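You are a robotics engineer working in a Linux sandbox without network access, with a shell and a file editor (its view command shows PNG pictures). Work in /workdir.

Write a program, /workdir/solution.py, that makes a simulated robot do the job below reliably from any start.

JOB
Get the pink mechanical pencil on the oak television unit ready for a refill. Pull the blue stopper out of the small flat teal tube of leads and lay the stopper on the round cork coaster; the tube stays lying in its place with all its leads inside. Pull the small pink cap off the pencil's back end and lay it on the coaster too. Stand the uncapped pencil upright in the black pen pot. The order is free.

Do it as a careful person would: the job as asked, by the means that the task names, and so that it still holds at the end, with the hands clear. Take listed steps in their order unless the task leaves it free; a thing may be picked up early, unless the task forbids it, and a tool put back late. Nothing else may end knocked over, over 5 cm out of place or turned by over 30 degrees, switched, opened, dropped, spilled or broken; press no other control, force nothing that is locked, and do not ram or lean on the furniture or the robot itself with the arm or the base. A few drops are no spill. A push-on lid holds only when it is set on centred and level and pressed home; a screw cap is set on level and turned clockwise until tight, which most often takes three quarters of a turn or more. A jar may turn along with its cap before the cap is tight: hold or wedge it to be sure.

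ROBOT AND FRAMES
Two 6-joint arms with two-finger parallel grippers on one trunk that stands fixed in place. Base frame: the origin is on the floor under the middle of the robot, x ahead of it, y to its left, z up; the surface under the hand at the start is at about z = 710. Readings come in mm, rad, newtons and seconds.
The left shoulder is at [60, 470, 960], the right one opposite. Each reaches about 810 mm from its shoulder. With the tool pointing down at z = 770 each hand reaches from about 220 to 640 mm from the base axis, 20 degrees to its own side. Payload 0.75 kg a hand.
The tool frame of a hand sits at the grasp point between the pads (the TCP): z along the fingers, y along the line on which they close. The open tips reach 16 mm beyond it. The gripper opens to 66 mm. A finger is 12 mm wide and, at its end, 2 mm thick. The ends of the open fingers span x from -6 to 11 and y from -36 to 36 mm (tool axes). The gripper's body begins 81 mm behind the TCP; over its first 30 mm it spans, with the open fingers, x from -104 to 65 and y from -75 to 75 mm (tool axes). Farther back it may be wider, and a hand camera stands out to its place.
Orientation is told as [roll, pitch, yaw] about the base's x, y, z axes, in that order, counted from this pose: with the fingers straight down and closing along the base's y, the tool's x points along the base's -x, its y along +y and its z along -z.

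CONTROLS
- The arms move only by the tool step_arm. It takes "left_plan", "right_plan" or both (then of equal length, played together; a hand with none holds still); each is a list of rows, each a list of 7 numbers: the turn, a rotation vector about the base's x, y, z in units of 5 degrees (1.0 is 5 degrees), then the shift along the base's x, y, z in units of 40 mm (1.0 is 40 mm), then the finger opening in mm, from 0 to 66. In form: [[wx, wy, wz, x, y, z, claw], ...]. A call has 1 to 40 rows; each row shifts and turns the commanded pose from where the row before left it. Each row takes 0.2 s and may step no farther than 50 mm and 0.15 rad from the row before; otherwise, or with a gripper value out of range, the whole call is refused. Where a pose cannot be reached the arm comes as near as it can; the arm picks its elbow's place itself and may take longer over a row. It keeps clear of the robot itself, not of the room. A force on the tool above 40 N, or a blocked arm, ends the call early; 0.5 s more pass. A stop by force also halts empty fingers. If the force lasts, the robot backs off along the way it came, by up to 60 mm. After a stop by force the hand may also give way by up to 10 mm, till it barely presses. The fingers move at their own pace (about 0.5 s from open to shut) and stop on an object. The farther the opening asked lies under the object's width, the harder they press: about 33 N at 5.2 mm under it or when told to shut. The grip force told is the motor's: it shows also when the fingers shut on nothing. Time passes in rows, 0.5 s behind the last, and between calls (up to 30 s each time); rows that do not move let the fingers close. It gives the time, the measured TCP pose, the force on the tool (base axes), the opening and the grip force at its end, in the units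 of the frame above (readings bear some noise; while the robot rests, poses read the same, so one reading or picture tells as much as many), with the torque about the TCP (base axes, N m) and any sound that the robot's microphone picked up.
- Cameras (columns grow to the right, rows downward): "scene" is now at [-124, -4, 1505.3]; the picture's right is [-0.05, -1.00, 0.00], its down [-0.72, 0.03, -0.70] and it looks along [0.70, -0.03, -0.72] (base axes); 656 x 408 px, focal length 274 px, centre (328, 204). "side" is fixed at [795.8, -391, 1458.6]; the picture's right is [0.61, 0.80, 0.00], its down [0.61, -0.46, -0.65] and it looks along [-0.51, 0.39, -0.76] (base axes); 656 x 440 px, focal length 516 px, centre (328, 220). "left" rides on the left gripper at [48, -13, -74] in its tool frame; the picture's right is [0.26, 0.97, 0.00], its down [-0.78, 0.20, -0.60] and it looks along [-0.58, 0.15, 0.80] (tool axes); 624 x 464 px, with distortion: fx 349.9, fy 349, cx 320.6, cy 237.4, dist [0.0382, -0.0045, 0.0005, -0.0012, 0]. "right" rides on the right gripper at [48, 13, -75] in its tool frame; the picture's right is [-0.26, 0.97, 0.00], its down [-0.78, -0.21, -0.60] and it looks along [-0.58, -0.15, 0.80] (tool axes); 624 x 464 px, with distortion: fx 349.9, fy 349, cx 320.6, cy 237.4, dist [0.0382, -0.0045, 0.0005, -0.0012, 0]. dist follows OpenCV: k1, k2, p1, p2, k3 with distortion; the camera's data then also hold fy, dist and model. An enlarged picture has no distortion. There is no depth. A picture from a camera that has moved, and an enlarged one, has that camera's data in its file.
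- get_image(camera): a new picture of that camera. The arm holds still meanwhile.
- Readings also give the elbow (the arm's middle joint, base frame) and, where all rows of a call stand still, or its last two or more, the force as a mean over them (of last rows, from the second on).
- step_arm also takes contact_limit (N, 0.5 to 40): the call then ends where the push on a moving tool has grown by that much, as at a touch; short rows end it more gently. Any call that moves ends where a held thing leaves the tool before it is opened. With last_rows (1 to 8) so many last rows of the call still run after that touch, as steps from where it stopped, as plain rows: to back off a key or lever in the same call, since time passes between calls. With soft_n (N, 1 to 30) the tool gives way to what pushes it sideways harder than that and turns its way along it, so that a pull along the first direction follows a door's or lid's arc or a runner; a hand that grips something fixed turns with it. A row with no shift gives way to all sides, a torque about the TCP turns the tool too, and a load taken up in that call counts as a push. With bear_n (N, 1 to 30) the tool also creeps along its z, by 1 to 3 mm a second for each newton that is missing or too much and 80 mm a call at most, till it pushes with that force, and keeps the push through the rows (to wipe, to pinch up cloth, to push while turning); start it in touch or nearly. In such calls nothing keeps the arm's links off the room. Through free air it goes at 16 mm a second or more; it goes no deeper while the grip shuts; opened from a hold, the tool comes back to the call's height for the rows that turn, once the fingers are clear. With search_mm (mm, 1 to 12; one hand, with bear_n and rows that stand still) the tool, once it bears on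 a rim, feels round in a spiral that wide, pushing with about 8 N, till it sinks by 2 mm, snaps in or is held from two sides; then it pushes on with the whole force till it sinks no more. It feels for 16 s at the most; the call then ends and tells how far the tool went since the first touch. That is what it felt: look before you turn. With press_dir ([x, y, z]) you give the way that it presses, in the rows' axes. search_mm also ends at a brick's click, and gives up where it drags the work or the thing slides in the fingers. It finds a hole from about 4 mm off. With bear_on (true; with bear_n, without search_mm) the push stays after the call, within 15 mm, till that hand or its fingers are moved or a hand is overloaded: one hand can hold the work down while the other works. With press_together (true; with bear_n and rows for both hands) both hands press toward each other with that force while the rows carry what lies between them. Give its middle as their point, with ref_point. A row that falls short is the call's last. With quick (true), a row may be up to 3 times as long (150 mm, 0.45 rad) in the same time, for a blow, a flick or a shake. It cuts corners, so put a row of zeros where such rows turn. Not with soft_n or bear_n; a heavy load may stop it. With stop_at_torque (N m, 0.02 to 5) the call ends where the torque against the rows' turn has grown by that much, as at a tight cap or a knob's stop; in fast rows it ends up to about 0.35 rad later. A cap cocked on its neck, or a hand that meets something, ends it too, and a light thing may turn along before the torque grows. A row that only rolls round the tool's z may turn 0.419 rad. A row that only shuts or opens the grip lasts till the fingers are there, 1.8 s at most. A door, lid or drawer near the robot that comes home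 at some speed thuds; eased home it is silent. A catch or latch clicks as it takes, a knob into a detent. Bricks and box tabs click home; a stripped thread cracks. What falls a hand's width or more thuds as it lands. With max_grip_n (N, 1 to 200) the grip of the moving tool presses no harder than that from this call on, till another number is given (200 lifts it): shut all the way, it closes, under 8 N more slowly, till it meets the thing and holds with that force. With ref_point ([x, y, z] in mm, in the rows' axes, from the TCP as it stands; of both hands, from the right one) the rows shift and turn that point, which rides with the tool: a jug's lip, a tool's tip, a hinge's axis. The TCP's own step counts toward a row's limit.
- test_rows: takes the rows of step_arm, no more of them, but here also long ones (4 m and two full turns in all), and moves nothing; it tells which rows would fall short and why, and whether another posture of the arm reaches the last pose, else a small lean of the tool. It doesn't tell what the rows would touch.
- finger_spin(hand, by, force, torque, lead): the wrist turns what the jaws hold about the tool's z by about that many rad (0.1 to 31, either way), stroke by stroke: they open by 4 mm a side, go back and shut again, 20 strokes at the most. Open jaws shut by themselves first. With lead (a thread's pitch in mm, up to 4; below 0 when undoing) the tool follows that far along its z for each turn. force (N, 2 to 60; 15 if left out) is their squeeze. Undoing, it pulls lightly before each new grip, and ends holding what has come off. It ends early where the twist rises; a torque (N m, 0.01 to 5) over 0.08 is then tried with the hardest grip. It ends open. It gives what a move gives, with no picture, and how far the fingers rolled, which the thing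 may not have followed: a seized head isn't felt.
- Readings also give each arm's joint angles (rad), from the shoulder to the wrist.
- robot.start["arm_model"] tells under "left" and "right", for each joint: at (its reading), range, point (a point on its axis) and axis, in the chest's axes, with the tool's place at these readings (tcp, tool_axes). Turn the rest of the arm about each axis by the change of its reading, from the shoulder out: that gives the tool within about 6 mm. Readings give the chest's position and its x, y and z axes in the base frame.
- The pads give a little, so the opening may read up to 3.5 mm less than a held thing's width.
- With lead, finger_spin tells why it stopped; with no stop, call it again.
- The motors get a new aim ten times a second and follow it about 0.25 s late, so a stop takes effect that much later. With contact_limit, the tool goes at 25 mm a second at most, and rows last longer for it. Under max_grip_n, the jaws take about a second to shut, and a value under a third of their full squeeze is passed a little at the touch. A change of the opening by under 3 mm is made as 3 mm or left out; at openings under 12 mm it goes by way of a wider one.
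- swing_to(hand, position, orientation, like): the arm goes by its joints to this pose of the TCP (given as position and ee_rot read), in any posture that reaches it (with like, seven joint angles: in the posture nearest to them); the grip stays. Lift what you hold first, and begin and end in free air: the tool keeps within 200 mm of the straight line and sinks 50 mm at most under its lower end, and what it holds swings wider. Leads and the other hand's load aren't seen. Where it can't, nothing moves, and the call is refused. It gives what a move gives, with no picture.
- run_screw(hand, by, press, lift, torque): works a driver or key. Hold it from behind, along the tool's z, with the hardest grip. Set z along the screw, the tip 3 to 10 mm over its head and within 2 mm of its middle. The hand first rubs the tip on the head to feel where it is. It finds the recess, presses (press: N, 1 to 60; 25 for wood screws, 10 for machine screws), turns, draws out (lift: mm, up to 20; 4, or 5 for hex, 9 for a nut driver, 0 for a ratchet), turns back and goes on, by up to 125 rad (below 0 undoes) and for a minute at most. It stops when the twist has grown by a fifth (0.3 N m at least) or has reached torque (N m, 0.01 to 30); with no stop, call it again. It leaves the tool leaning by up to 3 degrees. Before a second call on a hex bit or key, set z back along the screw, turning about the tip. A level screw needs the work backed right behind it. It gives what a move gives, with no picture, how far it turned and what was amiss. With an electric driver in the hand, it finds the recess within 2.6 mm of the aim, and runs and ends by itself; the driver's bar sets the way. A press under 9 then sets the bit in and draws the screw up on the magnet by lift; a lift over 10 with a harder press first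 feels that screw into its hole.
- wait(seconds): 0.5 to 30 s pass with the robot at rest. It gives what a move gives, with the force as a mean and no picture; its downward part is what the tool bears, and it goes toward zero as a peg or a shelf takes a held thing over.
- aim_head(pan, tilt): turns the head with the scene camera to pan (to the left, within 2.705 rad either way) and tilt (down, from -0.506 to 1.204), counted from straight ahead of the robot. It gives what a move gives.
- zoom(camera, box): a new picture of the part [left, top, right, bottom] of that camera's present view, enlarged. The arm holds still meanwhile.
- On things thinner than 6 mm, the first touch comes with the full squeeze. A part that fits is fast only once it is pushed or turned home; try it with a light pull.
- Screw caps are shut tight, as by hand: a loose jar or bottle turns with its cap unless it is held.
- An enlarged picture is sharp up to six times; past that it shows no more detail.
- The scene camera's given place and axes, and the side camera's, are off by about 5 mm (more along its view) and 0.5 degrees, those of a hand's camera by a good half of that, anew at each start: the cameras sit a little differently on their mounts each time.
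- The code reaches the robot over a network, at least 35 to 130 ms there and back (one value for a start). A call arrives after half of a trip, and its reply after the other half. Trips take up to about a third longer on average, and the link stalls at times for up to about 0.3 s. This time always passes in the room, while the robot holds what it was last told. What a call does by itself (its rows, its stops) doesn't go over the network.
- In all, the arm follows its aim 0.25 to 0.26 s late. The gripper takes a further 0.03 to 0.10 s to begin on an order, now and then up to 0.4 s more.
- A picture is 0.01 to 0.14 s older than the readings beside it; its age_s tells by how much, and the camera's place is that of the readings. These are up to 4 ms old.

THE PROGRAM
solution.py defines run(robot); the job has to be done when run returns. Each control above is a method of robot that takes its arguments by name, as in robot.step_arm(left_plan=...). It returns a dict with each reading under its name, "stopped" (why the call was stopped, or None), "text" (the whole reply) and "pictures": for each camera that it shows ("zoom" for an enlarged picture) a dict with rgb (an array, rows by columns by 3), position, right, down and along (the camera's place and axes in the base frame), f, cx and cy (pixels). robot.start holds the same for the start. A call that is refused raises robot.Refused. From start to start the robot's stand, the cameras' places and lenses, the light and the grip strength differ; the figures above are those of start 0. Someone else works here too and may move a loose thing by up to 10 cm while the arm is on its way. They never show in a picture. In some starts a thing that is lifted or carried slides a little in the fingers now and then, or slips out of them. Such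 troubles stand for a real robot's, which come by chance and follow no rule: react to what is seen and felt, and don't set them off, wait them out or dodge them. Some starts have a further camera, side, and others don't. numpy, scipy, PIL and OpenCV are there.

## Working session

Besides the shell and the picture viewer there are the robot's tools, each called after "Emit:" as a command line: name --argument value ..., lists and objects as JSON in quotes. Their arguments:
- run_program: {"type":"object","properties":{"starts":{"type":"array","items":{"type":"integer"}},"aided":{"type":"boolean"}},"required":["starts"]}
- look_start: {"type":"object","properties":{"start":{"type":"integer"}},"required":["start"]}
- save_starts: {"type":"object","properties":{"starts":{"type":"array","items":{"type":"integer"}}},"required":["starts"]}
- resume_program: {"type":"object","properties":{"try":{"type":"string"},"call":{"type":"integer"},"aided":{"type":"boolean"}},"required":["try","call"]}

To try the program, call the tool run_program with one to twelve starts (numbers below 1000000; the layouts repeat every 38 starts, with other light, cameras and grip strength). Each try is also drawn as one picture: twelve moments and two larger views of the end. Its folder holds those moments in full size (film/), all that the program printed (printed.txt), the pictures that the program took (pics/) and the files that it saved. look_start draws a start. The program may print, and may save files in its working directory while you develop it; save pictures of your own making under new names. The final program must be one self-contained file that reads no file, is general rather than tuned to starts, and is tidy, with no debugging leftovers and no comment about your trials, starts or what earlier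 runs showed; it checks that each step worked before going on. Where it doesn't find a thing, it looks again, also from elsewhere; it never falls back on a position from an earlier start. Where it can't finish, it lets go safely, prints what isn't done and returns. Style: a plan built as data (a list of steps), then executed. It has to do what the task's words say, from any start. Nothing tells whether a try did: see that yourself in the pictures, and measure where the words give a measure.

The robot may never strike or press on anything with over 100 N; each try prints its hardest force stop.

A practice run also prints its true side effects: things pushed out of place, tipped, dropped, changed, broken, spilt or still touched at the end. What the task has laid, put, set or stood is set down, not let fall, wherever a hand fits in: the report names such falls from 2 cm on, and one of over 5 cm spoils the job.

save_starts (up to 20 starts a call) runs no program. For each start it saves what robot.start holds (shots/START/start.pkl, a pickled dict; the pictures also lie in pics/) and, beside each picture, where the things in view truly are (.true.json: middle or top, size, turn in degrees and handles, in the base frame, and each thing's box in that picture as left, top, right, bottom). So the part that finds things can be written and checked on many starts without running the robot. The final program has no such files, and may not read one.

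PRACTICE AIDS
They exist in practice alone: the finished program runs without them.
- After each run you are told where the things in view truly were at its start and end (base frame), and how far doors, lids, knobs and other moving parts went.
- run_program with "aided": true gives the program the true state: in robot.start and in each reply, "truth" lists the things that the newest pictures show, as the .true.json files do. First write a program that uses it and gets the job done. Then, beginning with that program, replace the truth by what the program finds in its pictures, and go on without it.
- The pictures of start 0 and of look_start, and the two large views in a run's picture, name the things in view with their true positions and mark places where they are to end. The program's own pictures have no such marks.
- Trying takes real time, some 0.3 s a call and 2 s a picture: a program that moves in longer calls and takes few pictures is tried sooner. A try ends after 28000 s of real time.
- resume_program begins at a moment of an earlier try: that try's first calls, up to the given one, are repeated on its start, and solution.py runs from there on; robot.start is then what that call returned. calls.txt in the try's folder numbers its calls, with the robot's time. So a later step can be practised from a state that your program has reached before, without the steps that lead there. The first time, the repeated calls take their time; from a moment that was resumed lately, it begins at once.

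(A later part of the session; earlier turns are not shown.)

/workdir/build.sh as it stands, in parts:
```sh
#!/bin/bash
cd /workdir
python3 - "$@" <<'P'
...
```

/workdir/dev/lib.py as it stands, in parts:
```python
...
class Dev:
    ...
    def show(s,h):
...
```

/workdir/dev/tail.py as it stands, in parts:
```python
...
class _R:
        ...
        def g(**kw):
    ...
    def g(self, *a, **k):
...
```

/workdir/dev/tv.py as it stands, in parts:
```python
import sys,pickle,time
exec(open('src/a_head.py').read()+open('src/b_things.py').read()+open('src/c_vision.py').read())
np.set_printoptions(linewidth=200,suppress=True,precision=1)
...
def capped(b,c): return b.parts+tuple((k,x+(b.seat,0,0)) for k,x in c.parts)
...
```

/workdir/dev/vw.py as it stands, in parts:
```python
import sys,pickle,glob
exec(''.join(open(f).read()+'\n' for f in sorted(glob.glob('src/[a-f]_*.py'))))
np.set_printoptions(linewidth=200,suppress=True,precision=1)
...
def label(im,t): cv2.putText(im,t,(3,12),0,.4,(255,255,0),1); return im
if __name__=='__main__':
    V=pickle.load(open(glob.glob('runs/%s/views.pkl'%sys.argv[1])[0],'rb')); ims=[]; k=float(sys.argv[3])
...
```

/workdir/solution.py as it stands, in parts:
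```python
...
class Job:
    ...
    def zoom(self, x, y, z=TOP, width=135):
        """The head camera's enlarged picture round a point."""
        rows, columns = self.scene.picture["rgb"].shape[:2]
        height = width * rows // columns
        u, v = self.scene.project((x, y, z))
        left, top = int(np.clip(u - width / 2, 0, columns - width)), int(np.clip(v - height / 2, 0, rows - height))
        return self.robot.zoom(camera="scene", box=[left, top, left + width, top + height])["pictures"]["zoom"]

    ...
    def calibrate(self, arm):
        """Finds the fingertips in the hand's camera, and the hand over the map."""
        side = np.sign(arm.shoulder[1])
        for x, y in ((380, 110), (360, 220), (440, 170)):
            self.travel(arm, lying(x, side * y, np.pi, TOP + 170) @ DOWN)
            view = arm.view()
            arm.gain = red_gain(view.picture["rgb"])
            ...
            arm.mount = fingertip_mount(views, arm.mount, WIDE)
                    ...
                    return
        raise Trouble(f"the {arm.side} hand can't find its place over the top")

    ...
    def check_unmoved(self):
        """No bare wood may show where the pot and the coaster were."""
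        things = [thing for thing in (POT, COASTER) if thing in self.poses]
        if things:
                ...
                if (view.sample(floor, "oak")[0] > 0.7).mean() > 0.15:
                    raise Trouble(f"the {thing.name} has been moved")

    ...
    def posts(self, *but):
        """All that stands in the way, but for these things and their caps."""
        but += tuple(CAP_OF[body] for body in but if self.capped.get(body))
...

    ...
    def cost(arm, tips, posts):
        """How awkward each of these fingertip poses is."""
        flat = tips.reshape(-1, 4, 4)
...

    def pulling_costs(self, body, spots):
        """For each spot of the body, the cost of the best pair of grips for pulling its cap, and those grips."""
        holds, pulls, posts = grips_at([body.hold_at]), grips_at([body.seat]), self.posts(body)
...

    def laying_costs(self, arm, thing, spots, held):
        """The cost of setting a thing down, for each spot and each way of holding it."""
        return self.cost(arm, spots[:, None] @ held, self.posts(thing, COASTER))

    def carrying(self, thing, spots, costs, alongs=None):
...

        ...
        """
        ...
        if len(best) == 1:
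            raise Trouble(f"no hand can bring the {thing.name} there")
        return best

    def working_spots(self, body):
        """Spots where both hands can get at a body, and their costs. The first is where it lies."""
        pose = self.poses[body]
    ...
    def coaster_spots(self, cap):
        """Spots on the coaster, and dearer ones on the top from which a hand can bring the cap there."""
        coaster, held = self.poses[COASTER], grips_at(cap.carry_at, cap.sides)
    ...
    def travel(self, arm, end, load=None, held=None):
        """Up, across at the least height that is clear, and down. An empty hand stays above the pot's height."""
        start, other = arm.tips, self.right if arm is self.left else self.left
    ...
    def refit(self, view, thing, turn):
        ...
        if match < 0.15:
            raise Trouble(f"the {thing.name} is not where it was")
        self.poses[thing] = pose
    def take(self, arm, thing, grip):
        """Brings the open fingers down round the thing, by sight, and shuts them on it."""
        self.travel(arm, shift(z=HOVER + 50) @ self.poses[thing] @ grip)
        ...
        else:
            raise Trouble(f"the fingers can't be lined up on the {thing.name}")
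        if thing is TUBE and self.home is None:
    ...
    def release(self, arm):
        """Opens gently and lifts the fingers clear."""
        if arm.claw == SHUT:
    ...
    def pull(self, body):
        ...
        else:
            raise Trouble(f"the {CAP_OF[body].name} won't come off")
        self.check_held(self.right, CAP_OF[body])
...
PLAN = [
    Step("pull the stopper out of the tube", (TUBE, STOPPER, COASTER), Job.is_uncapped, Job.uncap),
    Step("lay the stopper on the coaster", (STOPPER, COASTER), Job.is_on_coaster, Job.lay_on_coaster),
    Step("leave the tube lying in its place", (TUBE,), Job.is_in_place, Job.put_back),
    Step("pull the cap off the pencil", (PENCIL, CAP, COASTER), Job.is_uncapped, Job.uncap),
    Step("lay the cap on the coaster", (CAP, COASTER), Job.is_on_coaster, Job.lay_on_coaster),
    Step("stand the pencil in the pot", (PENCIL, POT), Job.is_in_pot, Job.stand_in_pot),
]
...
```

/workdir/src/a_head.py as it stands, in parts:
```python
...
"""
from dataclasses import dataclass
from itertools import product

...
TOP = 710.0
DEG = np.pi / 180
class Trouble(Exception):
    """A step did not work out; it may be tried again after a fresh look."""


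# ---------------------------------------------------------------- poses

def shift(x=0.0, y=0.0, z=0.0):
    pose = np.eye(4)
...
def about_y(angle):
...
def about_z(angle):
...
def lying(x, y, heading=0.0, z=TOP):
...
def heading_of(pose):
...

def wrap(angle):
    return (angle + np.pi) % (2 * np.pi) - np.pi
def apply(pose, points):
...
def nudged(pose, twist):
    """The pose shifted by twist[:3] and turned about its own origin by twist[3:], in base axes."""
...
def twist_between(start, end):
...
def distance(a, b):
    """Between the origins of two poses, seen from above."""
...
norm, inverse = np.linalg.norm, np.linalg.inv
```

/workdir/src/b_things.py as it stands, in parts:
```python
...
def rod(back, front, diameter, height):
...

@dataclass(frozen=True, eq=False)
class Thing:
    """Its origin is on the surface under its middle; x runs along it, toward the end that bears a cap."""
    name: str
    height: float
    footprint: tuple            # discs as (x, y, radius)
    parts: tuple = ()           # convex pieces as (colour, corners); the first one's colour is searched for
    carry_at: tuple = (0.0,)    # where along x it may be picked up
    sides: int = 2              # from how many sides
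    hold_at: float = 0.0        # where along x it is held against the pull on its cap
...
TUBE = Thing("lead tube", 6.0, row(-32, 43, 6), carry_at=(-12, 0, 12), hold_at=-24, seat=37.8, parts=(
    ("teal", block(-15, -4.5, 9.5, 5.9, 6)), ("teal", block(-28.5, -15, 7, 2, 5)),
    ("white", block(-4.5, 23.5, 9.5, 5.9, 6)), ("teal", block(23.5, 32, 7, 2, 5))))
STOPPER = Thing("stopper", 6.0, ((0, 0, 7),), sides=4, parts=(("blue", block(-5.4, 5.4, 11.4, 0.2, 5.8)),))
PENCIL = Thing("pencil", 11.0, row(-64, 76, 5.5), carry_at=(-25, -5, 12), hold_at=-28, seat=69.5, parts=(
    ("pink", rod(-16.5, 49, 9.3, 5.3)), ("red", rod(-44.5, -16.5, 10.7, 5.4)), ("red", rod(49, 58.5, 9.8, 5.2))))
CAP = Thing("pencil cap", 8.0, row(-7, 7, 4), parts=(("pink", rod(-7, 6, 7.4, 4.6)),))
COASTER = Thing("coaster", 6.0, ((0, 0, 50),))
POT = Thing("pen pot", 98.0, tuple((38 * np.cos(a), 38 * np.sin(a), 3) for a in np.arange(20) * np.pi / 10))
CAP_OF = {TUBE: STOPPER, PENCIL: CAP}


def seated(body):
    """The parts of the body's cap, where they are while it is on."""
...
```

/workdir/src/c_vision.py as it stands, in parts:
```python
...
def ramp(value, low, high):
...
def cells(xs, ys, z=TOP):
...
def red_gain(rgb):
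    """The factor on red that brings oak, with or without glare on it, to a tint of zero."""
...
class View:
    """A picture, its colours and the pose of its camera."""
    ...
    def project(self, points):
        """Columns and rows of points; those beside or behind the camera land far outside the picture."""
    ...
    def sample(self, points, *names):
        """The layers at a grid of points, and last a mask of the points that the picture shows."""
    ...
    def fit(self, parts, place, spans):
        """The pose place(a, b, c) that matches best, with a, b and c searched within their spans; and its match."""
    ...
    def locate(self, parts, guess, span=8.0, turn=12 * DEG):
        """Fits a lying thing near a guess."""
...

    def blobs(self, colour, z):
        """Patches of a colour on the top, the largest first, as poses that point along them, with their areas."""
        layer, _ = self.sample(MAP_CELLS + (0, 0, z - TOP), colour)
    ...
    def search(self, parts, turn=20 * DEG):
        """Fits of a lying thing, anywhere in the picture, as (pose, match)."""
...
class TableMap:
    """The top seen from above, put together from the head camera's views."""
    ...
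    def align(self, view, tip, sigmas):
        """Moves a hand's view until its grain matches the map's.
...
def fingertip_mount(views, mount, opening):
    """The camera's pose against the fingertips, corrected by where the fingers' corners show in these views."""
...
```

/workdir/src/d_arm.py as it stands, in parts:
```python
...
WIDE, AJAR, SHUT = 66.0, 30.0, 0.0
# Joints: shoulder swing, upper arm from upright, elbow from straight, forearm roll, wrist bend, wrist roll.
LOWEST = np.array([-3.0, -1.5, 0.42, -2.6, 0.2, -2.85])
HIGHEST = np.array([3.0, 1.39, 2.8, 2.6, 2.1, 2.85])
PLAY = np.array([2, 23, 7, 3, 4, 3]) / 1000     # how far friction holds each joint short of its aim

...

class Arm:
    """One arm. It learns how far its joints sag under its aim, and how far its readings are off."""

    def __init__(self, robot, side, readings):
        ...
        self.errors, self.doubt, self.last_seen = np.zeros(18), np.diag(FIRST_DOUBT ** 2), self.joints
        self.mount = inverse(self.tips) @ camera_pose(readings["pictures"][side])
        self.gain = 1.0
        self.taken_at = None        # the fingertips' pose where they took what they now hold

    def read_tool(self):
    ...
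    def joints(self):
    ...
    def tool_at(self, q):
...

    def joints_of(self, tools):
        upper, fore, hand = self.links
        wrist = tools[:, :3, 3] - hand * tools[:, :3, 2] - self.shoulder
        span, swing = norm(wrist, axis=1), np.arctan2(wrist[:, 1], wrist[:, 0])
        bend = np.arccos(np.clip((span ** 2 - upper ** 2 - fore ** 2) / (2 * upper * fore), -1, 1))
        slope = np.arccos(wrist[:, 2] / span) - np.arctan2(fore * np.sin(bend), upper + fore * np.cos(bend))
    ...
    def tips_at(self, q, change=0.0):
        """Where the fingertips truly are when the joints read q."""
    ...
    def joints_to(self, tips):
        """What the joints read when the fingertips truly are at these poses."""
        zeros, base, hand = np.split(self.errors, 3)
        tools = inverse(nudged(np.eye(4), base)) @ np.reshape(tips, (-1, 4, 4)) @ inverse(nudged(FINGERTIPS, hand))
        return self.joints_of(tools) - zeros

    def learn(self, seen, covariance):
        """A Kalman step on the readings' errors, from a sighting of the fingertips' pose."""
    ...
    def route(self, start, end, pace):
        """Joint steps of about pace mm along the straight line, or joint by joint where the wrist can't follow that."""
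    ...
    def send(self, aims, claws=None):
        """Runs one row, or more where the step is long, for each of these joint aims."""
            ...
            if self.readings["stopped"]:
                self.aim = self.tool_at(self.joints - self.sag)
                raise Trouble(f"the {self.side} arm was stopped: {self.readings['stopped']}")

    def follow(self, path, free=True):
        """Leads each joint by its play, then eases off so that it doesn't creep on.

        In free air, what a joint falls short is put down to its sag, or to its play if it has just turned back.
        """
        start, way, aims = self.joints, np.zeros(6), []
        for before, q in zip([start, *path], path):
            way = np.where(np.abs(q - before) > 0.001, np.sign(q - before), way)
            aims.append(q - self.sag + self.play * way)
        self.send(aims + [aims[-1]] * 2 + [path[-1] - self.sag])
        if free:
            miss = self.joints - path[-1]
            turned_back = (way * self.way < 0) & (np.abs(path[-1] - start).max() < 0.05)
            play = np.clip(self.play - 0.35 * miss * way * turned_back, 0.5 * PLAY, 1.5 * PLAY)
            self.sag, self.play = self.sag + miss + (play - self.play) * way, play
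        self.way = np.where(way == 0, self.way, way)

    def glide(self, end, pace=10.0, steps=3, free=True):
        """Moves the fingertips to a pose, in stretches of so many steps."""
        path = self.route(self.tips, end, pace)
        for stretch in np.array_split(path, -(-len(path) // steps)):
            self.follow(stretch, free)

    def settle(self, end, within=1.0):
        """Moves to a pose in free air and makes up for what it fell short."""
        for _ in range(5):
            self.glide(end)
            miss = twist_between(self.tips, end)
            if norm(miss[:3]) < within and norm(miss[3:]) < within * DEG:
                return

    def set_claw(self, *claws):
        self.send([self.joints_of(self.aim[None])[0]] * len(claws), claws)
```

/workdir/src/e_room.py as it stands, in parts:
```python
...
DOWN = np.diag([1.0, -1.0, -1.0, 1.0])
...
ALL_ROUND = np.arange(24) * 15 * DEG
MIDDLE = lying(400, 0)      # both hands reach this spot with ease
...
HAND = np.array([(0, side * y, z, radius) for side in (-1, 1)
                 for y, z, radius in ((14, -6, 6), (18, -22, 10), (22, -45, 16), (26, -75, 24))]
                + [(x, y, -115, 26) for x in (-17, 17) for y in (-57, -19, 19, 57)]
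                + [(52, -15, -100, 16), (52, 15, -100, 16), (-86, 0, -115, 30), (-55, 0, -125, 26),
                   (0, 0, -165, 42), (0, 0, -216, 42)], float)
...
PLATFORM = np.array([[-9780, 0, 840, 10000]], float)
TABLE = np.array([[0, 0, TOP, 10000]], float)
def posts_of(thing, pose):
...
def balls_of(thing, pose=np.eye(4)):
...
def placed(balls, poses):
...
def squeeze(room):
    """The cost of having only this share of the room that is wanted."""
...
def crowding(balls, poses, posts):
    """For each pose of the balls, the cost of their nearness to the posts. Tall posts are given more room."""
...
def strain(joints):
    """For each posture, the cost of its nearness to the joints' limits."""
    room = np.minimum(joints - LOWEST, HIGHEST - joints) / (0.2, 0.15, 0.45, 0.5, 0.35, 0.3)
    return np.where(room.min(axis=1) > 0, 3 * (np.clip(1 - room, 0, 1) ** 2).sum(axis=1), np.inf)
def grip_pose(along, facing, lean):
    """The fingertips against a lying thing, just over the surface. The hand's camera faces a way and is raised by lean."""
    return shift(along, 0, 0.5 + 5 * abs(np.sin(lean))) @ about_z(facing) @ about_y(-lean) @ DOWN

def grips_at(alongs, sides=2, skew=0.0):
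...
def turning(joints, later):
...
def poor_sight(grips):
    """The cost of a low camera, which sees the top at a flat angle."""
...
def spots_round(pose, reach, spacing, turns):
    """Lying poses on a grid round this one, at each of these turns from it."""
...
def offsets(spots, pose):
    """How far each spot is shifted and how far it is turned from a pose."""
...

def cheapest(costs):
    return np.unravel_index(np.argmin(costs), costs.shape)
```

```bash
cd /workdir && cp -r src /tmp/src_v1 && python3 - <<'E'
import re
def sub(path, old, new, count=1):
    s=open(path).read(); assert old in s, (path, old); open(path,'w').write(s.replace(old,new,count))
sub('src/a_head.py','''    """A step did not work out; it may be tried again after a fresh look."""
''','''    """A step did not work out; it may be tried again after a fresh look."""


class Stopped(Trouble):
    """The robot cut a move short."""
''')
sub('src/a_head.py','from dataclasses import dataclass\n','from collections import Counter\nfrom dataclasses import dataclass\n')
f='src/d_arm.py'
sub(f,'LOWEST = np.array([-3.0, -1.5, 0.42, -2.6, 0.2, -2.85])','LOWEST = np.array([-3.0, -1.5, 0.68, -2.6, 0.2, -2.85])')
sub(f,'''PLAY = np.array''','''STRAIGHTEST = 0.67      # with a straighter elbow, the joints' friction alone reads as a force that stops the arm
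PLAY = np.array''')
sub(f,'''class Arm:
''','''@dataclass
class Load:
    thing: Thing
    held: np.ndarray        # the fingertips' pose against the thing
    origin: np.ndarray      # where it lay when it was taken


class Arm:
''')
sub(f,'''        self.gain = 1.0
        self.taken_at = None        # the fingertips' pose where they took what they now hold
''','''        self.gain, self.other, self.load = 1.0, None, None
''')
sub(f,'''    def joints_of(self, tools):
''','''    def joints_of(self, tools, straightest=0.0):
''')
sub(f,'''(2 * upper * fore), -1, 1))''','''(2 * upper * fore), -1, np.cos(straightest)))''')
sub(f,'''        """What the joints read when the fingertips truly are at these poses."""''','''        """What the joints read when the fingertips truly are at these poses, or as near as they may reach."""''')
sub(f,'''        return self.joints_of(tools) - zeros''','''        return self.joints_of(tools, STRAIGHTEST + zeros[2]) - zeros''')
sub(f,'''                self.aim = self.tool_at(self.joints - self.sag)
                raise Trouble(f"the {self.side} arm was stopped: {self.readings['stopped']}")''','''                self.aim, self.other.aim = self.read_tool(), self.other.read_tool()
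                raise Stopped(self.readings["stopped"])''')
s=open(f).read()
i=s.index('    def follow(self')
s=s[:i]+'''    def follow(self, path, free=True):
        """Leads each joint by its play, then eases off so that it doesn't creep on.

        In free air, what a joint falls short is put down to its sag, or to its play if it has just turned back.
        """
        start, way, aims = self.joints, np.zeros(6), []
        for before, q in zip([start, *path], path):
            way = np.where(np.abs(q - before) > 0.001, np.sign(q - before), way)
            aims.append(q - self.sag + self.play * way)
        self.send(aims + [aims[-1]] * 2 + [path[-1] - self.sag])
        if free:
            miss, move = self.joints - path[-1], np.abs(path[-1] - start)
            turned_back = (way * self.way < 0) & (move > 0.004) & (move.max() < 0.08)
            play = np.clip(self.play - 0.35 * miss * way * turned_back, 0.75 * PLAY, 1.5 * PLAY)
            self.sag, self.play = self.sag + miss + (play - self.play) * way, play
        self.way = np.where(way == 0, self.way, way)

    def glide(self, end, pace=10.0, steps=3):
        """Moves the fingertips to a pose, in stretches of so many steps; slower if friction stops the outstretched arm."""
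        for slower in (1, 2, 4):
            path = self.route(self.tips, end, pace / slower)
            try:
                for stretch in np.array_split(path, -(-len(path) // steps)):
                    self.follow(stretch)
                return
            except Stopped as stop:
                if "force" not in str(stop) or self.joints[2] > 1.0 or slower == 4:
                    raise

    def settle(self, end, within, tries=4):
        """Moves to a pose and makes up for what it fell short."""
        for _ in range(tries):
            self.glide(end)
            miss = twist_between(self.tips, end)
            if norm(miss[:3]) < within and norm(miss[3:]) < within * DEG:
                return

    def come_down(self, end):
        """Down to a pose at a surface. If the surface stops the hand a little early, that is no sag."""
        self.glide(shift(z=7) @ end)
        sag, play = self.sag, self.play
        self.settle(end, 1.4, 3)
        if self.tips[2, 3] > end[2, 3] + 0.7:
            self.sag, self.play = sag, play

    def set_claw(self, *claws):
        self.send([self.joints_of(self.aim[None])[0]] * len(claws), claws)

    def shut(self):
        """A thing that turns square between the fingers may be reported as lost; the opening tells whether it is."""
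        try:
            self.set_claw(18.0, 14.0, 10.0, SHUT, SHUT)
        except Stopped:
            self.set_claw(SHUT, SHUT)

    @property
    def is_holding(self):
        return self.claw == SHUT and 2.5 < self.opening < 17

    def along_reach(self, poses):
        """The share of a pull along each pose's x that runs toward or away from the shoulder."""
        reach = poses[..., :2, 3] - self.shoulder[:2]
        return np.abs((reach * poses[..., :2, 0]).sum(axis=-1)) / norm(reach, axis=-1)
'''
open(f,'w').write(s)
f='src/e_room.py'
sub(f,'0.5 + 5 * abs','1.3 + 5 * abs')
sub(f,'(0.2, 0.15, 0.45, 0.5, 0.35, 0.3)','(0.2, 0.15, 0.32, 0.5, 0.35, 0.3)')
f='src/c_vision.py'
sub(f,'''    def blobs(self, colour, z):
        """Patches of a colour on the top, the largest first, as poses that point along them, with their areas."""''','''    def take_out(self, corners, *colours):
        """Rubs these colours out within the outline of some corners; gives how many square mm showed them."""
        outline = cv2.convexHull(np.column_stack(self.project(corners))).astype(np.int32)
        inside = cv2.fillConvexPoly(np.zeros(self.picture["rgb"].shape[:2], np.uint8), outline, 1) > 0
        pixels = sum((self.layers[colour][inside] > 0.3).sum() for colour in colours)
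        for colour in colours:
            self.layers[colour][inside] = -1
            self.layers.pop("sum of " + colour, None)
        return pixels * (norm(corners.mean(axis=0) - self.pose[:3, 3]) / self.picture["f"]) ** 2

    def blobs(self, colour, z):
        """Patches of a colour on the top, the largest first, as poses that point along them."""''')
E
cat > src/f_job.py <<'E'
# ---------------------------------------------------------------- the job

SURVEYED = ((400, 160), (400, -160), (640, 160), (640, -160))
LOOKOUTS = ((380, 110, 0), (470, 300, -20), (470, 130, -35))    # x, y and degrees for the left hand; mirrored for the right
LIFT = 12.0


class Job:
    def __init__(self, robot):
        self.robot = robot
        readings = dict(robot.start)
        self.arms = self.left, self.right = Arm(robot, "left", readings), Arm(robot, "right", readings)
        self.left.other, self.right.other = self.right, self.left
        self.scene = View(robot.start["pictures"]["scene"], 1.0)
        self.gain, self.map = None, None
        self.poses, self.capped = {}, {}
        self.tube_home = None       # where the tube belongs, as long as it may be out of its place
        self.potted = False

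    # ------------------------------------------------------------ looking

    def zoom(self, x, y, z=TOP, width=135):
        """The head camera's enlarged picture round a point."""
        rows, columns = self.scene.picture["rgb"].shape[:2]
        height = width * rows // columns
        u, v = self.scene.project((x, y, z))
        left, top = int(np.clip(u - width / 2, 0, columns - width)), int(np.clip(v - height / 2, 0, rows - height))
        return self.robot.zoom(camera="scene", box=[left, top, left + width, top + height])["pictures"]["zoom"]

    def map_top(self):
        pictures = [self.zoom(x, y) for x, y in SURVEYED]
        self.gain = red_gain(np.vstack([picture["rgb"] for picture in pictures]))
        self.map = TableMap([View(picture, self.gain) for picture in pictures])

    def survey(self):
        """Finds all things anew: with the head camera, and what that doesn't show with the hands' cameras."""
        self.map_top()
        before, self.poses, self.capped = self.poses, {}, {}
        self.find_things(self.map, before)
        for arm in self.arms:
            for lookout in LOOKOUTS:
                if len(self.poses) < len(THINGS):
                    view = self.look_from(arm, *lookout)
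                    self.place_view(arm, view, arm.tips, (8, 5, 2.5, 1.5))
                    self.find_things(TableMap([view]), before)
            self.park(arm)
        if self.tube_home is not None and not self.capped.get(TUBE, True) and self.is_in_place(TUBE):
            self.tube_home = None

    def find_things(self, top, before):
        """Adds the things that are still missing and that these views show."""
        for thing, find in ((COASTER, top.find_coaster), (POT, top.find_pot)):
            pose, score = find()
            if score > 0.3:
                self.poses.setdefault(thing, pose)
        if self.potted and POT in self.poses:
            self.find_potted(top.views)
        for body, cap in CAP_OF.items():
            if body not in self.poses:
                self.find_body(top.views, body, before.get(body))
            if body in self.poses and cap not in self.poses:
                self.find_loose_cap(top.views, body)

    def find_potted(self, views):
        """The pencil's colours show within the pot's outline, and it lies nowhere else."""
        pot = self.poses[POT]
        space = apply(pot @ about_y(-np.pi / 2), np.vstack([rod(0, POT.height, 84, 0), rod(POT.height, 135, 124, 0)]))
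        shown = max(view.take_out(space, "pink", "red") for view in views)
        if shown > 60 and not any(match > 0.3 for view in views for _, match in view.search(PENCIL.parts)):
            self.poses[PENCIL], self.capped[PENCIL] = pot @ UPRIGHT, False

    def find_body(self, views, body, before):
        """Finds a lying body, and whether its cap is on. A bare one points about the way it did before."""
        fits = [(match, view, pose) for view in views for pose, match in view.search(body.parts + seated(body))]
        match, view, pose = max(fits, key=lambda fit: fit[0], default=(0, None, None))
        if match > 0.2 and view.match(seated(body), pose[None])[0] > 0.3:
            self.poses[body], self.poses[CAP_OF[body]], self.capped[body] = pose, pose @ shift(body.seat), True
            return
        way = np.zeros(3) if before is None else before[:3, 0]
        fits = [(match + 0.1 * pose[:3, 0] @ way, pose)
                for view in views for pose, match in view.search(body.parts) if match > 0.2]
        if fits:
            self.poses[body], self.capped[body] = max(fits, key=lambda fit: fit[0])[1], False

    def find_loose_cap(self, views, body):
        cap = CAP_OF[body]
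        axis = posts_of(body, self.poses[body])[:-1, :2]
        fits = [(match, view, pose) for view in views for pose, match in view.search(cap.parts, 90 * DEG)
                if match > 0.2 and norm(axis - pose[:2, 3], axis=1).min() > 9]
        if fits:
            _, view, self.poses[cap] = max(fits, key=lambda fit: fit[0])
            raised, _ = view.locate(cap.parts, shift(z=COASTER.height) @ self.poses[cap])
            if COASTER in self.poses and distance(raised, self.poses[COASTER]) < 50:
                self.poses[cap] = raised

    def look_from(self, arm, x, y, degrees):
        side = np.sign(arm.shoulder[1])
        self.travel(arm, lying(x, side * y, np.pi + side * degrees * DEG, TOP + 170) @ DOWN)
        arm.set_claw(WIDE)
        return arm.view()

    def place_view(self, arm, view, guess, sigmas):
        """Finds the hand over the map from what its camera shows; tells whether that worked."""
        view.pose = guess @ arm.mount
        tips, match, covariance = self.map.align(view, guess, sigmas)
        if match > 0.55:
            arm.learn(tips, covariance)
        view.pose = arm.tips @ arm.mount
        return match > 0.55

    def calibrate(self, arm):
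        """Finds the fingertips in the hand's camera, and the hand over the map."""
        for lookout in LOOKOUTS:
            picture = self.look_from(arm, *lookout).picture
            arm.gain = red_gain(picture["rgb"])
            views = [View(picture, arm.gain), View(self.robot.start["pictures"][arm.side], arm.gain)]
            arm.mount = fingertip_mount(views, arm.mount, WIDE)
            for x, y, turn in sorted(product((0, -25, 25), (0, -25, 25), (0, -0.1, 0.1)), key=np.count_nonzero):
                if self.place_view(arm, views[0], nudged(arm.tips, (x, y, 0, 0, 0, turn)), (8, 5, 2.5, 1.5, 1)):
                    return
        raise Trouble(f"the {arm.side} hand can't find its place over the top")

    def get_ready(self):
        self.clear_hands()
        self.map_top()
        for arm in self.arms:
            self.calibrate(arm)
            self.park(arm)
        self.survey()

    def refit(self, view, thing, turn):
        parts = thing.parts + (seated(thing) if self.capped.get(thing) else ())
        pose, match = view.locate(parts, self.poses[thing], turn=turn)
        if match < 0.15:
            raise Trouble(f"the {thing.name} is not where it was")
        self.poses[thing] = pose

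    def check_unmoved(self):
        """No bare wood may show where the pot and the coaster were."""
        things = [thing for thing in (POT, COASTER) if thing in self.poses]
        if things:
            view = View(self.zoom(*np.mean([self.poses[thing][:2, 3] for thing in things], axis=0)), self.gain)
            for thing in things:
                floor = apply(self.poses[thing], cells(range(-28, 29), range(-28, 29), 4.0))
                if (view.sample(floor, "oak")[0] > 0.7).mean() > 0.15:
                    raise Trouble(f"the {thing.name} has been moved")

    # ------------------------------------------------------------ choosing

    def posts(self, *but):
        """All that stands in the way, but for these things and their caps."""
        but += tuple(CAP_OF[body] for body in but if self.capped.get(body))
        return np.vstack([PLATFORM] + [posts_of(thing, pose) for thing, pose in self.poses.items() if thing not in but])

    @staticmethod
    def cost(arm, tips, posts):
        """How awkward each of these fingertip poses is."""
        flat = tips.reshape(-1, 4, 4)
        cost = strain(arm.joints_to(flat))
        reached = np.isfinite(cost)
        cost[reached] += crowding(HAND, flat[reached], posts)
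        return cost.reshape(tips.shape[:-2])

    def pulling_costs(self, body, spots):
        """For each spot of the body, the cost of the best pair of grips for pulling its cap, and those grips."""
        holds, pulls, posts = grips_at([body.hold_at]), grips_at([body.seat + 1]), self.posts(body)
        front = (placed(HAND, holds)[..., 0] + HAND[:, 3]).max(axis=1)
        back = (placed(HAND, pulls)[..., 0] - HAND[:, 3]).min(axis=1)
        holding = self.cost(self.left, spots[:, None] @ holds, posts) + poor_sight(holds)
        pulling = self.cost(self.right, spots[:, None] @ pulls, posts) + poor_sight(pulls)
        costs = holding[:, :, None] + pulling[:, None, :] + squeeze((back - front[:, None]) / 35)
        costs = costs.reshape(len(spots), -1)
        hold, pull = np.divmod(costs.argmin(axis=1), len(pulls))
        return costs.min(axis=1), holds[hold], pulls[pull]

    def laying_costs(self, arm, thing, spots, held):
        """The cost of setting a thing down, for each spot and each way of holding it."""
        tips = spots[:, None] @ held
        costs = self.cost(arm, tips, self.posts(thing, COASTER))
        if thing is PENCIL and spots[0, 2, 0] > 0.5:
            costs += np.minimum(self.cost(arm, shift(z=POT.height + 20) @ tips, PLATFORM), 6)
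        return costs

    def carrying(self, thing, spots, costs, alongs):
        """The best way to bring a thing to one of these spots: the arm, the grip, the held pose and the spot.

        A grip that is askew turns the thing square to the fingers as they shut.
        """
        pose, skews = self.poses[thing], np.array([0, -12, 12, -24, 24]) * DEG
        held = grips_at(alongs, thing.sides)
        askew = np.array([grips_at(alongs, thing.sides, skew) for skew in skews])
        shortlist = np.argsort(costs)[:1500]
        spots, costs, least, best = spots[shortlist], costs[shortlist], np.inf, None
        for arm in self.arms:
            taking = self.cost(arm, pose @ askew, self.posts(thing, COASTER) if pose[2, 3] > TOP + 3 else self.posts(thing))
            taking += 6 * np.abs(skews)[:, None]
            grips = askew[taking.argmin(axis=0), np.arange(len(held))]
            total = taking.min(axis=0) + poor_sight(held) + self.laying_costs(arm, thing, spots, held) + costs[:, None]
            total += turning(arm.joints_to(pose @ grips), arm.joints_to(spots[:, None] @ held).reshape(*total.shape, 6))
            spot, way = np.unravel_index(np.argmin(total), total.shape)
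            if total[spot, way] < least:
                least, best = total[spot, way], (arm, grips[way], held[way], spots[spot])
        if best is None:
            raise Trouble(f"no hand can bring the {thing.name} there")
        return best

    def working_spots(self, body):
        """Spots where both hands can get at a body, and their costs. The first is where it lies."""
        pose = self.poses[body]
        spots = np.concatenate([pose[None], spots_round(pose, 60, 10, np.arange(-9, 10) * 10 * DEG),
                                spots_round(MIDDLE, 160, 32, ALL_ROUND)])
        drag = ramp(np.minimum(self.left.along_reach(spots), self.right.along_reach(spots)), 0.2, 0.7)
        if body is TUBE:
            shifted, turned = offsets(spots, pose if self.tube_home is None else self.tube_home)
            upset = shifted / 25 + 2 * ramp(shifted, 40, 50) + turned + 5 * drag
        else:
            shifted, turned = offsets(spots, pose)
            upset = shifted / 150 + turned / 2 + drag
        costs = self.pulling_costs(body, spots)[0] + crowding(balls_of(body), spots, self.posts(body)) + upset
        costs[0] -= 2.0
        return spots, costs

    def coaster_spots(self, cap):
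        """Spots on the coaster, and dearer ones on the top from which a hand can bring the cap there."""
        coaster, held = self.poses[COASTER], grips_at(cap.carry_at, cap.sides)
        on = spots_round(shift(z=COASTER.height) @ coaster, 36, 9, ALL_ROUND)
        on_costs = (offsets(on, coaster)[0] / 24) ** 2 + crowding(balls_of(cap), on, self.posts(cap, COASTER))
        off = spots_round(MIDDLE, 120, 20, ALL_ROUND)
        onward = [self.cost(arm, off[:, None] @ held, self.posts(cap)) + poor_sight(held)
                  + (self.laying_costs(arm, cap, on, held) + on_costs[:, None]).min(axis=0) for arm in self.arms]
        off_costs = np.minimum(np.min(onward, axis=(0, 2)), 20) + 3
        off_costs += crowding(balls_of(cap) + (0, 0, 0, 12), off, self.posts(cap))
        return np.concatenate([on, off]), np.concatenate([on_costs, off_costs])

    # ------------------------------------------------------------ moving

    def travel(self, arm, end):
        """Up, across at the least height that is clear, and down. An empty hand stays above the pot's height."""
        start, load = arm.tips, arm.load
        if norm(twist_between(start, end) * np.repeat([1, 200], 3)) < 30 and not load:
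            return
        balls = np.vstack([HAND, balls_of(load.thing, inverse(load.held))]) if load else HAND
        tops = placed(HAND, arm.other.tips[None])[0] + HAND[:, 3:] * (0, 0, 1)
        posts = np.vstack([self.posts(load and load.thing), TABLE, np.column_stack([tops, HAND[:, 3]])])
        options = []
        for extra in range(0, 221, 20):
            height = (end[2, 3] if load else TOP + 130) + extra
            above = [shift(z=max(height - pose[2, 3], 0)) @ pose for pose in (start, end)]
            path = np.array([arm.tips_at(q) for q in arm.route(*above, 15)])
            options.append((min(crowding(balls, path, posts).max(), 20) + extra / 50, extra, above))
        *_, above = min(options)
        for pose in (*above, end):
            if norm(twist_between(arm.tips, pose) * np.repeat([1, 200], 3)) > 6:
                arm.glide(pose, *((10.0, 3) if load else (28.0, 12)))

    def park(self, arm):
        self.travel(arm, lying(300, 380 * np.sign(arm.shoulder[1]), np.pi, TOP + 225) @ DOWN)

    def take(self, arm, thing, grip, held):
        """Brings the open fingers down round the thing, by sight, and shuts them on it."""
        self.travel(arm, shift(z=110) @ self.poses[thing] @ grip)
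        self.check_unmoved()
        arm.set_claw(WIDE)
        for height, turn in ((60, 12 * DEG), (25, 0.0)):
            arm.settle(shift(z=height) @ self.poses[thing] @ grip, 4.0)
            view = arm.view()
            self.place_view(arm, view, arm.tips, (5, 2.5, 1.5, 1))
            self.refit(view, thing, turn)
        arm.set_claw(AJAR)
        on_cap = thing not in CAP_OF or grip[0, 3] > thing.seat - 5
        for attempt in range(4):
            if attempt:
                arm.settle(shift(z=14) @ self.poses[thing] @ grip, 4.0)
            arm.come_down(self.poses[thing] @ grip)
            self.refit(arm.view(), thing, 0.0)
            miss = twist_between(grip, inverse(self.poses[thing]) @ arm.tips)
            if np.all(np.abs(miss) < (1.8 if on_cap else 5.0, 3.0, 2.8, 0.05, 0.07, 0.05)):
                break
        else:
            raise Trouble(f"the fingers can't be lined up on the {thing.name}")
        if thing is TUBE and self.tube_home is None:
            self.tube_home = self.poses[TUBE]
        arm.load = Load(thing, shift(miss[0], 0, miss[2]) @ held, self.poses[thing])
        arm.shut()
        self.check_held(arm)

    @staticmethod
    def check_held(arm):
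        if not arm.is_holding:
            raise Trouble(f"the {arm.load.thing.name} is not in the {arm.side} hand")

    @staticmethod
    def release(arm):
        """Opens gently and lifts the fingers clear."""
        arm.load = None
        arm.set_claw(*(min(arm.opening + more, WIDE) for more in (0, 3.5, 7, 12, 17)))
        arm.glide(shift(z=25) @ arm.tips, 6.0, 5)

    def bring_over(self, arm, spot):
        self.travel(arm, shift(z=LIFT) @ spot @ arm.load.held)
        self.check_held(arm)

    def set_down(self, arm, spot):
        arm.come_down(spot @ arm.load.held)
        self.poses[arm.load.thing] = spot
        self.release(arm)

    def bring_to(self, arm, spot):
        self.bring_over(arm, spot)
        self.check_unmoved()
        self.set_down(arm, spot)

    def carry(self, thing, spots, costs):
        arm, grip, held, spot = self.carrying(thing, spots, costs, thing.carry_at)
        self.take(arm, thing, grip, held)
        self.bring_to(arm, spot)

    def let_go(self, arm):
        """What is still held in the air goes back to where it was taken."""
        if arm.is_holding and not arm.other.is_holding and arm.tips[2, 3] > (arm.load.origin @ arm.load.held)[2, 3] + 6:
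            self.bring_over(arm, arm.load.origin)
            self.set_down(arm, arm.load.origin)

    def clear_hands(self):
        for arm in (self.right, self.left):
            for action in (self.let_go, self.release, self.park) if arm.load else (self.park,):
                try:
                    if arm.load or action == self.park:
                        action(arm)
                except Trouble as trouble:
                    print(f"Clearing the {arm.side} hand: {trouble}")

    def pull_apart(self, body):
        """The arm whose reach lies more across the pull does it, if it can by its shoulder's swing alone.

        The other joints have so much friction that it would add up with the pull to a stop by force.
        """
        pose = self.poses[body]
        arm = min(self.arms, key=lambda arm: arm.along_reach(pose) / np.sin(arm.joints[2] / 2))
        way = pose[:3, 0] * (1 if arm is self.right else -1)
        start, aim, apart = arm.tips, arm.joints_of(arm.aim[None])[0], distance(self.left.tips, self.right.tips)
        swing = np.sign(np.cross(start[:3, 3] - arm.shoulder, way)[2]) / norm((start[:3, 3] - arm.shoulder)[:2])
        for length in range(4, 100, 4):
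            if arm.along_reach(pose) < 0.45:
                arm.send([aim + (swing * length, 0, 0, 0, 0, 0)])
            else:
                arm.follow(arm.joints_to(shift(*length * way) @ start), free=False)
            if distance(self.left.tips, self.right.tips) > apart + 16:
                return
        arm.send(np.linspace(arm.joints_of(arm.aim[None])[0], aim, 10))
        raise Trouble(f"the {CAP_OF[body].name} won't come off")

    # ------------------------------------------------------------ the steps

    def uncap(self, body):
        """The left hand holds the body on the top and the right one its cap; pulled off, the cap is set down.

        A body that they can't both get at is only moved to where they can.
        """
        cap, left, right = CAP_OF[body], self.left, self.right
        spots, costs = self.working_spots(body)
        if costs[0] > costs.min() or np.isinf(costs[0]):
            return self.carry(body, spots[1:], costs[1:])
        _, (hold,), (pull,) = self.pulling_costs(body, spots[:1])
        self.take(left, body, hold, hold)
        self.take(right, body, pull, pull)
        self.pull_apart(body)
        held = shift(-body.seat) @ right.load.held
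        right.load = Load(cap, held, on_top(right.tips @ inverse(held)))
        self.poses[body], self.capped[body] = on_top(left.tips @ inverse(left.load.held)), False
        self.check_held(right)
        self.release(left)
        self.park(left)
        spots, costs = self.coaster_spots(cap)
        costs += self.laying_costs(right, cap, spots, held[None])[:, 0]
        costs += turning(right.joints, right.joints_to(spots @ held)) + offsets(spots, right.tips)[0] / 200
        self.bring_to(right, spots[np.argmin(costs)] if np.isfinite(costs.min()) else right.load.origin)

    def is_uncapped(self, body):
        return not self.capped[body]

    def lay_on_coaster(self, cap):
        self.carry(cap, *self.coaster_spots(cap))

    def is_on_coaster(self, cap):
        return distance(self.poses[cap], self.poses[COASTER]) < 41

    def put_back(self, tube):
        spots = spots_round(self.tube_home, 12, 4, np.arange(-4, 5) * 5 * DEG)
        shifted, turned = offsets(spots, self.tube_home)
        self.carry(tube, spots, shifted / 2 + turned / (3 * DEG))

    def is_in_place(self, tube):
        if self.tube_home is None:
            return True
        (shifted,), (turned,) = offsets(self.poses[tube][None], self.tube_home)
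        return shifted < 8 and turned < 10 * DEG

    def stand_in_pot(self, pencil):
        spots = np.array([self.poses[POT] @ about_z(turn) @ UPRIGHT for turn in ALL_ROUND])
        arm, grip, held, spot = self.carrying(pencil, spots, np.zeros(len(spots)), (36, 42))
        self.take(arm, pencil, grip, held)
        self.travel(arm, shift(z=POT.height + 20) @ spot @ arm.load.held)
        self.check_held(arm)
        self.check_unmoved()
        self.potted = True
        self.set_down(arm, spot)

    def is_in_pot(self, pencil):
        return self.poses[pencil][2, 0] > 0.5


# ---------------------------------------------------------------- the plan

@dataclass(frozen=True)
class Step:
    words: str
    things: tuple               # what has to be in sight; the step works on the first
    do: object
    is_done: object
    uncapped: Thing = None      # the body whose cap has to be off first

    def in_sight(self, job):
        return all(thing in job.poses for thing in self.things)

    def holds(self, job):
        return self.in_sight(job) and self.is_done(job, self.things[0])

    def is_due(self, job):
        ready = self.uncapped is None or not job.capped.get(self.uncapped, True)
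        return ready and self.in_sight(job) and not self.holds(job)


PLAN = [
    Step("pull the stopper out of the tube", (TUBE, COASTER), Job.uncap, Job.is_uncapped),
    Step("lay the stopper on the coaster", (STOPPER, COASTER), Job.lay_on_coaster, Job.is_on_coaster, TUBE),
    Step("leave the tube lying in its place", (TUBE,), Job.put_back, Job.is_in_place),
    Step("pull the cap off the pencil", (PENCIL, COASTER), Job.uncap, Job.is_uncapped),
    Step("lay the cap on the coaster", (CAP, COASTER), Job.lay_on_coaster, Job.is_on_coaster, PENCIL),
    Step("stand the pencil in the pot", (PENCIL, POT), Job.stand_in_pot, Job.is_in_pot, PENCIL),
]
TRIES = 6


def execute(plan, job):
    """Always works on the first step that the latest look shows to be due."""
    tries = Counter()
    while due := [step for step in plan if tries[step] < TRIES and step.is_due(job)]:
        step = due[0]
        tries[step] += 1
        try:
            step.do(job, step.things[0])
        except Trouble as trouble:
            print(f"Trying to {step.words}: {trouble}")
        job.clear_hands()
        job.survey()


def run(robot):
    job = Job(robot)
    try:
        job.get_ready()
        execute(PLAN, job)
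    except (Trouble, robot.Refused) as trouble:
        print(f"Giving up: {trouble}")
        job.clear_hands()
    undone = [step.words for step in PLAN if not step.holds(job)]
    print("Not done, or not seen to be done: " + "; ".join(undone) if undone else "Done.")
E
python3 - <<'E'
def sub(path, old, new, count=1):
    s=open(path).read(); assert old in s, (path, old); open(path,'w').write(s.replace(old,new,count))
import os; os.chdir('/workdir')
sub('src/a_head.py','''def wrap(angle):''','''def on_top(pose):
    """The nearest pose that lies flat on the top."""
    return lying(pose[0, 3], pose[1, 3], heading_of(pose))


def wrap(angle):''')
sub('src/b_things.py','''CAP_OF = {TUBE: STOPPER, PENCIL: CAP}
''','''THINGS = TUBE, STOPPER, PENCIL, CAP, COASTER, POT
CAP_OF = {TUBE: STOPPER, PENCIL: CAP}
UPRIGHT = shift(z=69) @ about_y(-np.pi / 2) @ shift(z=-5.3)     # the pencil with its point on the middle of the pot's floor
''')
s=open('src/e_room.py').read(); s=s[:s.index('\n\ndef cheapest')]; open('src/e_room.py','w').write(s)
E
cat > dev/plan.py <<'E'
import sys,pickle,time,glob
exec(''.join(open(f).read()+'\n' for f in sorted(glob.glob('src/[a-f]_*.py'))))
np.set_printoptions(linewidth=200,suppress=True,precision=2)
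class R: start=pickle.load(open('shots/0/start.pkl','rb'))
def xyh(p): return '(%.0f,%.0f,%.0f°)'%(*p[:2,3],heading_of(p)/DEG)
def gs(g): return '[x%.0f f%.0f l%.0f]'%(g[0,3],heading_of(g)/DEG,np.arcsin(g[2,0])/DEG)
def layout(o):
    J=Job(R); J.poses={TUBE:lying(416+o[0],120+o[1],np.pi),PENCIL:lying(470+o[0],-63+o[1],-np.pi/2),COASTER:lying(560+o[0],50+o[1]),POT:lying(590+o[0],-150+o[1])}
    J.capped={TUBE:True,PENCIL:True}; J.out=[]
    def put(arm,tips): T=arm.tool_at(arm.joints_to(tips)[0]); arm.read_tool=lambda:T
    def take(arm,thing,grip,held):
        q=arm.joints_to(J.poses[thing]@grip)[0]; J.out.append('take %s %s %s %s q%s'%(arm.side[0],thing.name,xyh(J.poses[thing]),gs(grip),q[1:]))
        J.worst=max(J.worst,strain(q[None])[0])
        if thing is TUBE and J.tube_home is None: J.tube_home=J.poses[TUBE]
        put(arm,J.poses[thing]@grip); arm.load=Load(thing,held,J.poses[thing])
    def set_down(arm,spot):
        thing,held=arm.load.thing,arm.load.held
        q=arm.joints_to(spot@held)[0]; J.out.append('   lay %s %s q%s'%(thing.name,xyh(spot),q[1:])+(' above %s'%arm.joints_to(shift(z=118)@spot@held)[0][1:] if spot[2,0]>.5 else '')); J.poses[thing]=spot; J.worst=max(J.worst,strain(q[None])[0]); arm.load=None
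    def pull(body):
        p=J.poses[body]; J.out.append('   pull %.2f %.2f'%(J.left.along_reach(p),J.right.along_reach(p)))
        if body is TUBE: put(J.left,shift(*-30*p[:3,0])@J.left.tips)
        else: put(J.right,shift(*25*p[:3,0])@J.right.tips)
    def survey():
        for b,c in CAP_OF.items():
            if J.capped[b]: J.poses[c]=J.poses[b]@shift(b.seat)
    J.worst=0; J.take,J.set_down,J.pull_apart,J.survey=take,set_down,pull,survey; J.release=J.park=J.travel=J.check_held=J.check_unmoved=J.clear_hands=lambda *a:0
    return J
def sim(J):
    global print
    J.survey(); p=print; print=lambda s:J.out.append('TROUBLE '+s)
    execute(PLAN,J); print=p
    return all(s.holds(J) for s in PLAN)
if __name__=='__main__':
  for o in ((0,0),(50,50),(100,0),(50,0)):
    J=layout(o); t=time.time(); ok=sim(J); print(o,ok,'%.1fs'%(time.time()-t),'worst %.1f'%J.worst); print('\n'.join(J.out))
E
python3 dev/plan.py
```

```text
(0, 0) True 21.0s worst 0.3
take l lead tube (416,120,180°) [x12 f0 l12] q[ 1.13  1.03 -0.15  1.14 -0.65]
   lay lead tube (416,120,-140°) q[ 1.07  1.17 -0.25  0.96 -1.25]
take l lead tube (416,120,-140°) [x-24 f0 l28] q[ 1.18  1.01 -0.5   1.18 -0.98]
take r lead tube (416,120,-140°) [x39 f180 l34] q[ 1.24  0.92 -0.52  0.48 -2.31]
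   pull 0.10 0.95
   lay stopper (400,60,-150°) q[ 1.19  1.03 -0.69  0.51 -2.01]
take l stopper (400,60,-150°) [x0 f180 l34] q[1.2  1.01 0.68 1.09 1.13]
   lay stopper (551,50,165°) q[1.23 0.93 0.6  0.54 2.15]
take l lead tube (439,139,-140°) [x12 f0 l12] q[ 1.08  1.13 -0.25  0.99 -1.2 ]
   lay lead tube (416,120,180°) q[ 1.13  1.03 -0.15  1.14 -0.65]
take r pencil (470,-63,-90°) [x-25 f180 l21] q[1.2  0.92 0.39 0.81 2.04]
   lay pencil (440,-53,-90°) q[1.15 1.03 0.4  0.74 2.07]
take l pencil (440,-53,-90°) [x-28 f0 l34] q[ 1.22  0.97 -0.73  0.64 -1.82]
take r pencil (440,-53,-90°) [x70 f180 l21] q[0.99 1.38 0.53 0.62 1.77]
   pull 0.81 0.74
   lay pencil cap (380,-80,-90°) q[0.94 1.48 0.55 0.52 1.89]
take l pencil cap (380,-80,-90°) [x0 f0 l34] q[ 1.23  0.96 -0.67  0.57 -1.99]
   lay pencil cap (551,77,-75°) q[ 1.22  0.95 -0.7   0.65 -1.87]
take r pencil (440,-53,-90°) [x42 f180 l34] q[1.02 1.41 0.99 0.59 1.34]
   lay pencil (595,-151,-15°) q[ 1.05  1.12 -1.26  0.86  1.89] above [ 0.85  1.06 -1.07  0.96  1.59]
(50, 50) True 18.5s worst 2.0
take l lead tube (466,170,180°) [x12 f0 l12] q[ 1.16  0.97 -0.13  1.19 -0.54]
   lay lead tube (446,140,-140°) q[ 1.1   1.1  -0.24  1.01 -1.2 ]
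take l lead tube (446,140,-140°) [x-24 f0 l21] q[ 1.18  0.96 -0.37  1.16 -1.03]
take r lead tube (446,140,-140°) [x39 f0 l-50] q[ 1.31  0.92 -1.31  0.33  1.58]
   pull 0.16 0.95
   lay stopper (440,80,-150°) q[ 1.28  0.98 -1.36  0.44  1.74]
take l stopper (440,80,-150°) [x0 f180 l34] q[1.21 0.99 0.7  1.05 1.2 ]
   lay stopper (601,100,165°) q[1.24 0.91 0.49 0.49 2.35]
take l lead tube (469,159,-140°) [x12 f0 l12] q[ 1.12  1.05 -0.23  1.04 -1.16]
   lay lead tube (466,170,180°) q[ 1.16  0.97 -0.13  1.19 -0.54]
take l pencil (520,-13,-90°) [x-25 f-168 l-43] q[ 1.27  0.94 -1.    0.57  1.5 ]
   lay pencil (480,-33,-80°) q[ 1.21  1.06 -1.1   0.51  1.59]
take l pencil (480,-33,-80°) [x-28 f0 l34] q[ 1.21  0.98 -0.7   0.57 -1.95]
take r pencil (480,-33,-80°) [x70 f180 l34] q[1.17 1.07 0.78 0.85 1.38]
   pull 0.87 0.59
   lay pencil cap (420,-40,-90°) q[1.06 1.33 0.95 0.55 1.49]
take l pencil cap (420,-40,-90°) [x0 f0 l34] q[ 1.21  0.99 -0.73  0.61 -1.85]
   lay pencil cap (592,127,-60°) q[ 1.19  1.01 -0.66  0.52 -2.05]
take r pencil (480,-33,-80°) [x42 f180 l28] q[1.2  0.97 0.6  0.86 1.6 ]
   lay pencil (645,-100,0°) q[ 1.17  0.94 -1.45  0.66  1.83] above [ 0.97  0.9  -1.17  0.72  1.47]
(100, 0) True 16.8s worst 6.0
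take l lead tube (516,120,180°) [x-12 f180 l34] q[1.11 1.22 0.88 0.55 1.64]
   lay lead tube (432,128,-135°) q[1.16 1.09 0.66 1.1  1.02]
take l lead tube (432,128,-135°) [x-24 f0 l28] q[ 1.18  1.01 -0.51  1.15 -1.02]
take r lead tube (432,128,-135°) [x39 f180 l34] q[ 1.28  0.85 -0.37  0.47 -2.56]
   pull 0.04 0.97
   lay stopper (420,40,-165°) q[ 1.23  0.95 -0.73  0.68 -1.79]
take l stopper (420,40,-165°) [x0 f0 l-43] q[ 1.21  1.05  0.95  0.97 -1.99]
   lay stopper (633,68,150°) q[ 1.33  0.77  0.26  0.3  -0.33]
take l lead tube (453,149,-135°) [x-12 f180 l34] q[1.15 1.12 0.69 1.07 1.05]
   lay lead tube (516,120,180°) q[1.11 1.22 0.88 0.55 1.64]
take r pencil (570,-63,-90°) [x12 f156 l34] q[1.25 0.91 0.63 0.57 2.07]
   lay pencil (464,-64,-75°) q[1.18 1.06 0.77 0.87 1.37]
take l pencil (464,-64,-75°) [x-28 f0 l34] q[ 1.22  0.96 -0.59  0.49 -2.19]
take r pencil (464,-64,-75°) [x70 f180 l21] q[1.12 1.1  0.47 0.88 1.55]
   pull 0.93 0.50
   lay pencil cap (400,-80,-90°) q[0.98 1.41 0.52 0.57 1.89]
take l pencil cap (400,-80,-90°) [x0 f180 l-50] q[ 1.25  1.04 -1.38  0.54  1.86]
   lay pencil cap (660,86,-45°) q[ 1.37  0.76 -0.93  0.27  1.1 ]
take r pencil (464,-64,-75°) [x42 f180 l21] q[1.14 1.05 0.46 0.88 1.61]
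   lay pencil (695,-150,0°) q[ 1.22  0.93 -1.77  0.6   2.07] above [ 1.    0.93 -1.45  0.59  1.68]
(50, 0) True 18.8s worst 1.1
take l lead tube (466,120,180°) [x-12 f180 l28] q[1.03 1.35 0.73 0.55 1.71]
   lay lead tube (436,110,-140°) q[1.15 1.06 0.57 1.04 1.18]
take l lead tube (436,110,-140°) [x-24 f0 l21] q[ 1.21  0.91 -0.38  1.17 -1.09]
take r lead tube (436,110,-140°) [x39 f180 l34] q[ 1.24  0.92 -0.49  0.47 -2.38]
   pull 0.11 0.96
   lay stopper (420,40,-165°) q[ 1.23  0.95 -0.73  0.68 -1.79]
take l stopper (420,40,-165°) [x0 f-90 l-50] q[ 1.05  1.56 -2.03  0.5   2.49]
   lay stopper (601,59,-150°) q[ 1.29  0.93 -1.29  0.4   1.62]
take l lead tube (459,129,-140°) [x-12 f180 l28] q[1.15 1.07 0.59 1.01 1.22]
   lay lead tube (466,120,180°) q[1.03 1.35 0.73 0.55 1.71]
take r pencil (520,-63,-90°) [x-25 f168 l34] q[1.23 0.95 0.7  0.62 1.89]
   lay pencil (464,-64,-75°) q[1.22 0.98 0.75 0.87 1.46]
take l pencil (464,-64,-75°) [x-28 f0 l34] q[ 1.22  0.96 -0.59  0.49 -2.19]
take r pencil (464,-64,-75°) [x70 f180 l12] q[1.12 1.05 0.25 0.92 1.75]
   pull 0.93 0.50
   lay pencil cap (400,-80,-90°) q[1.01 1.3  0.23 0.7  2.19]
take l pencil cap (400,-80,-90°) [x0 f180 l-50] q[ 1.25  1.04 -1.38  0.54  1.86]
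   lay pencil cap (610,86,-60°) q[ 1.28  0.96 -1.33  0.44  1.69]
take r pencil (464,-64,-75°) [x42 f180 l34] q[1.16 1.11 0.78 0.88 1.3 ]
   lay pencil (645,-150,0°) q[ 1.06  1.1  -1.37  0.55  1.75] above [ 0.86  1.04 -1.02  0.65  1.33]
```

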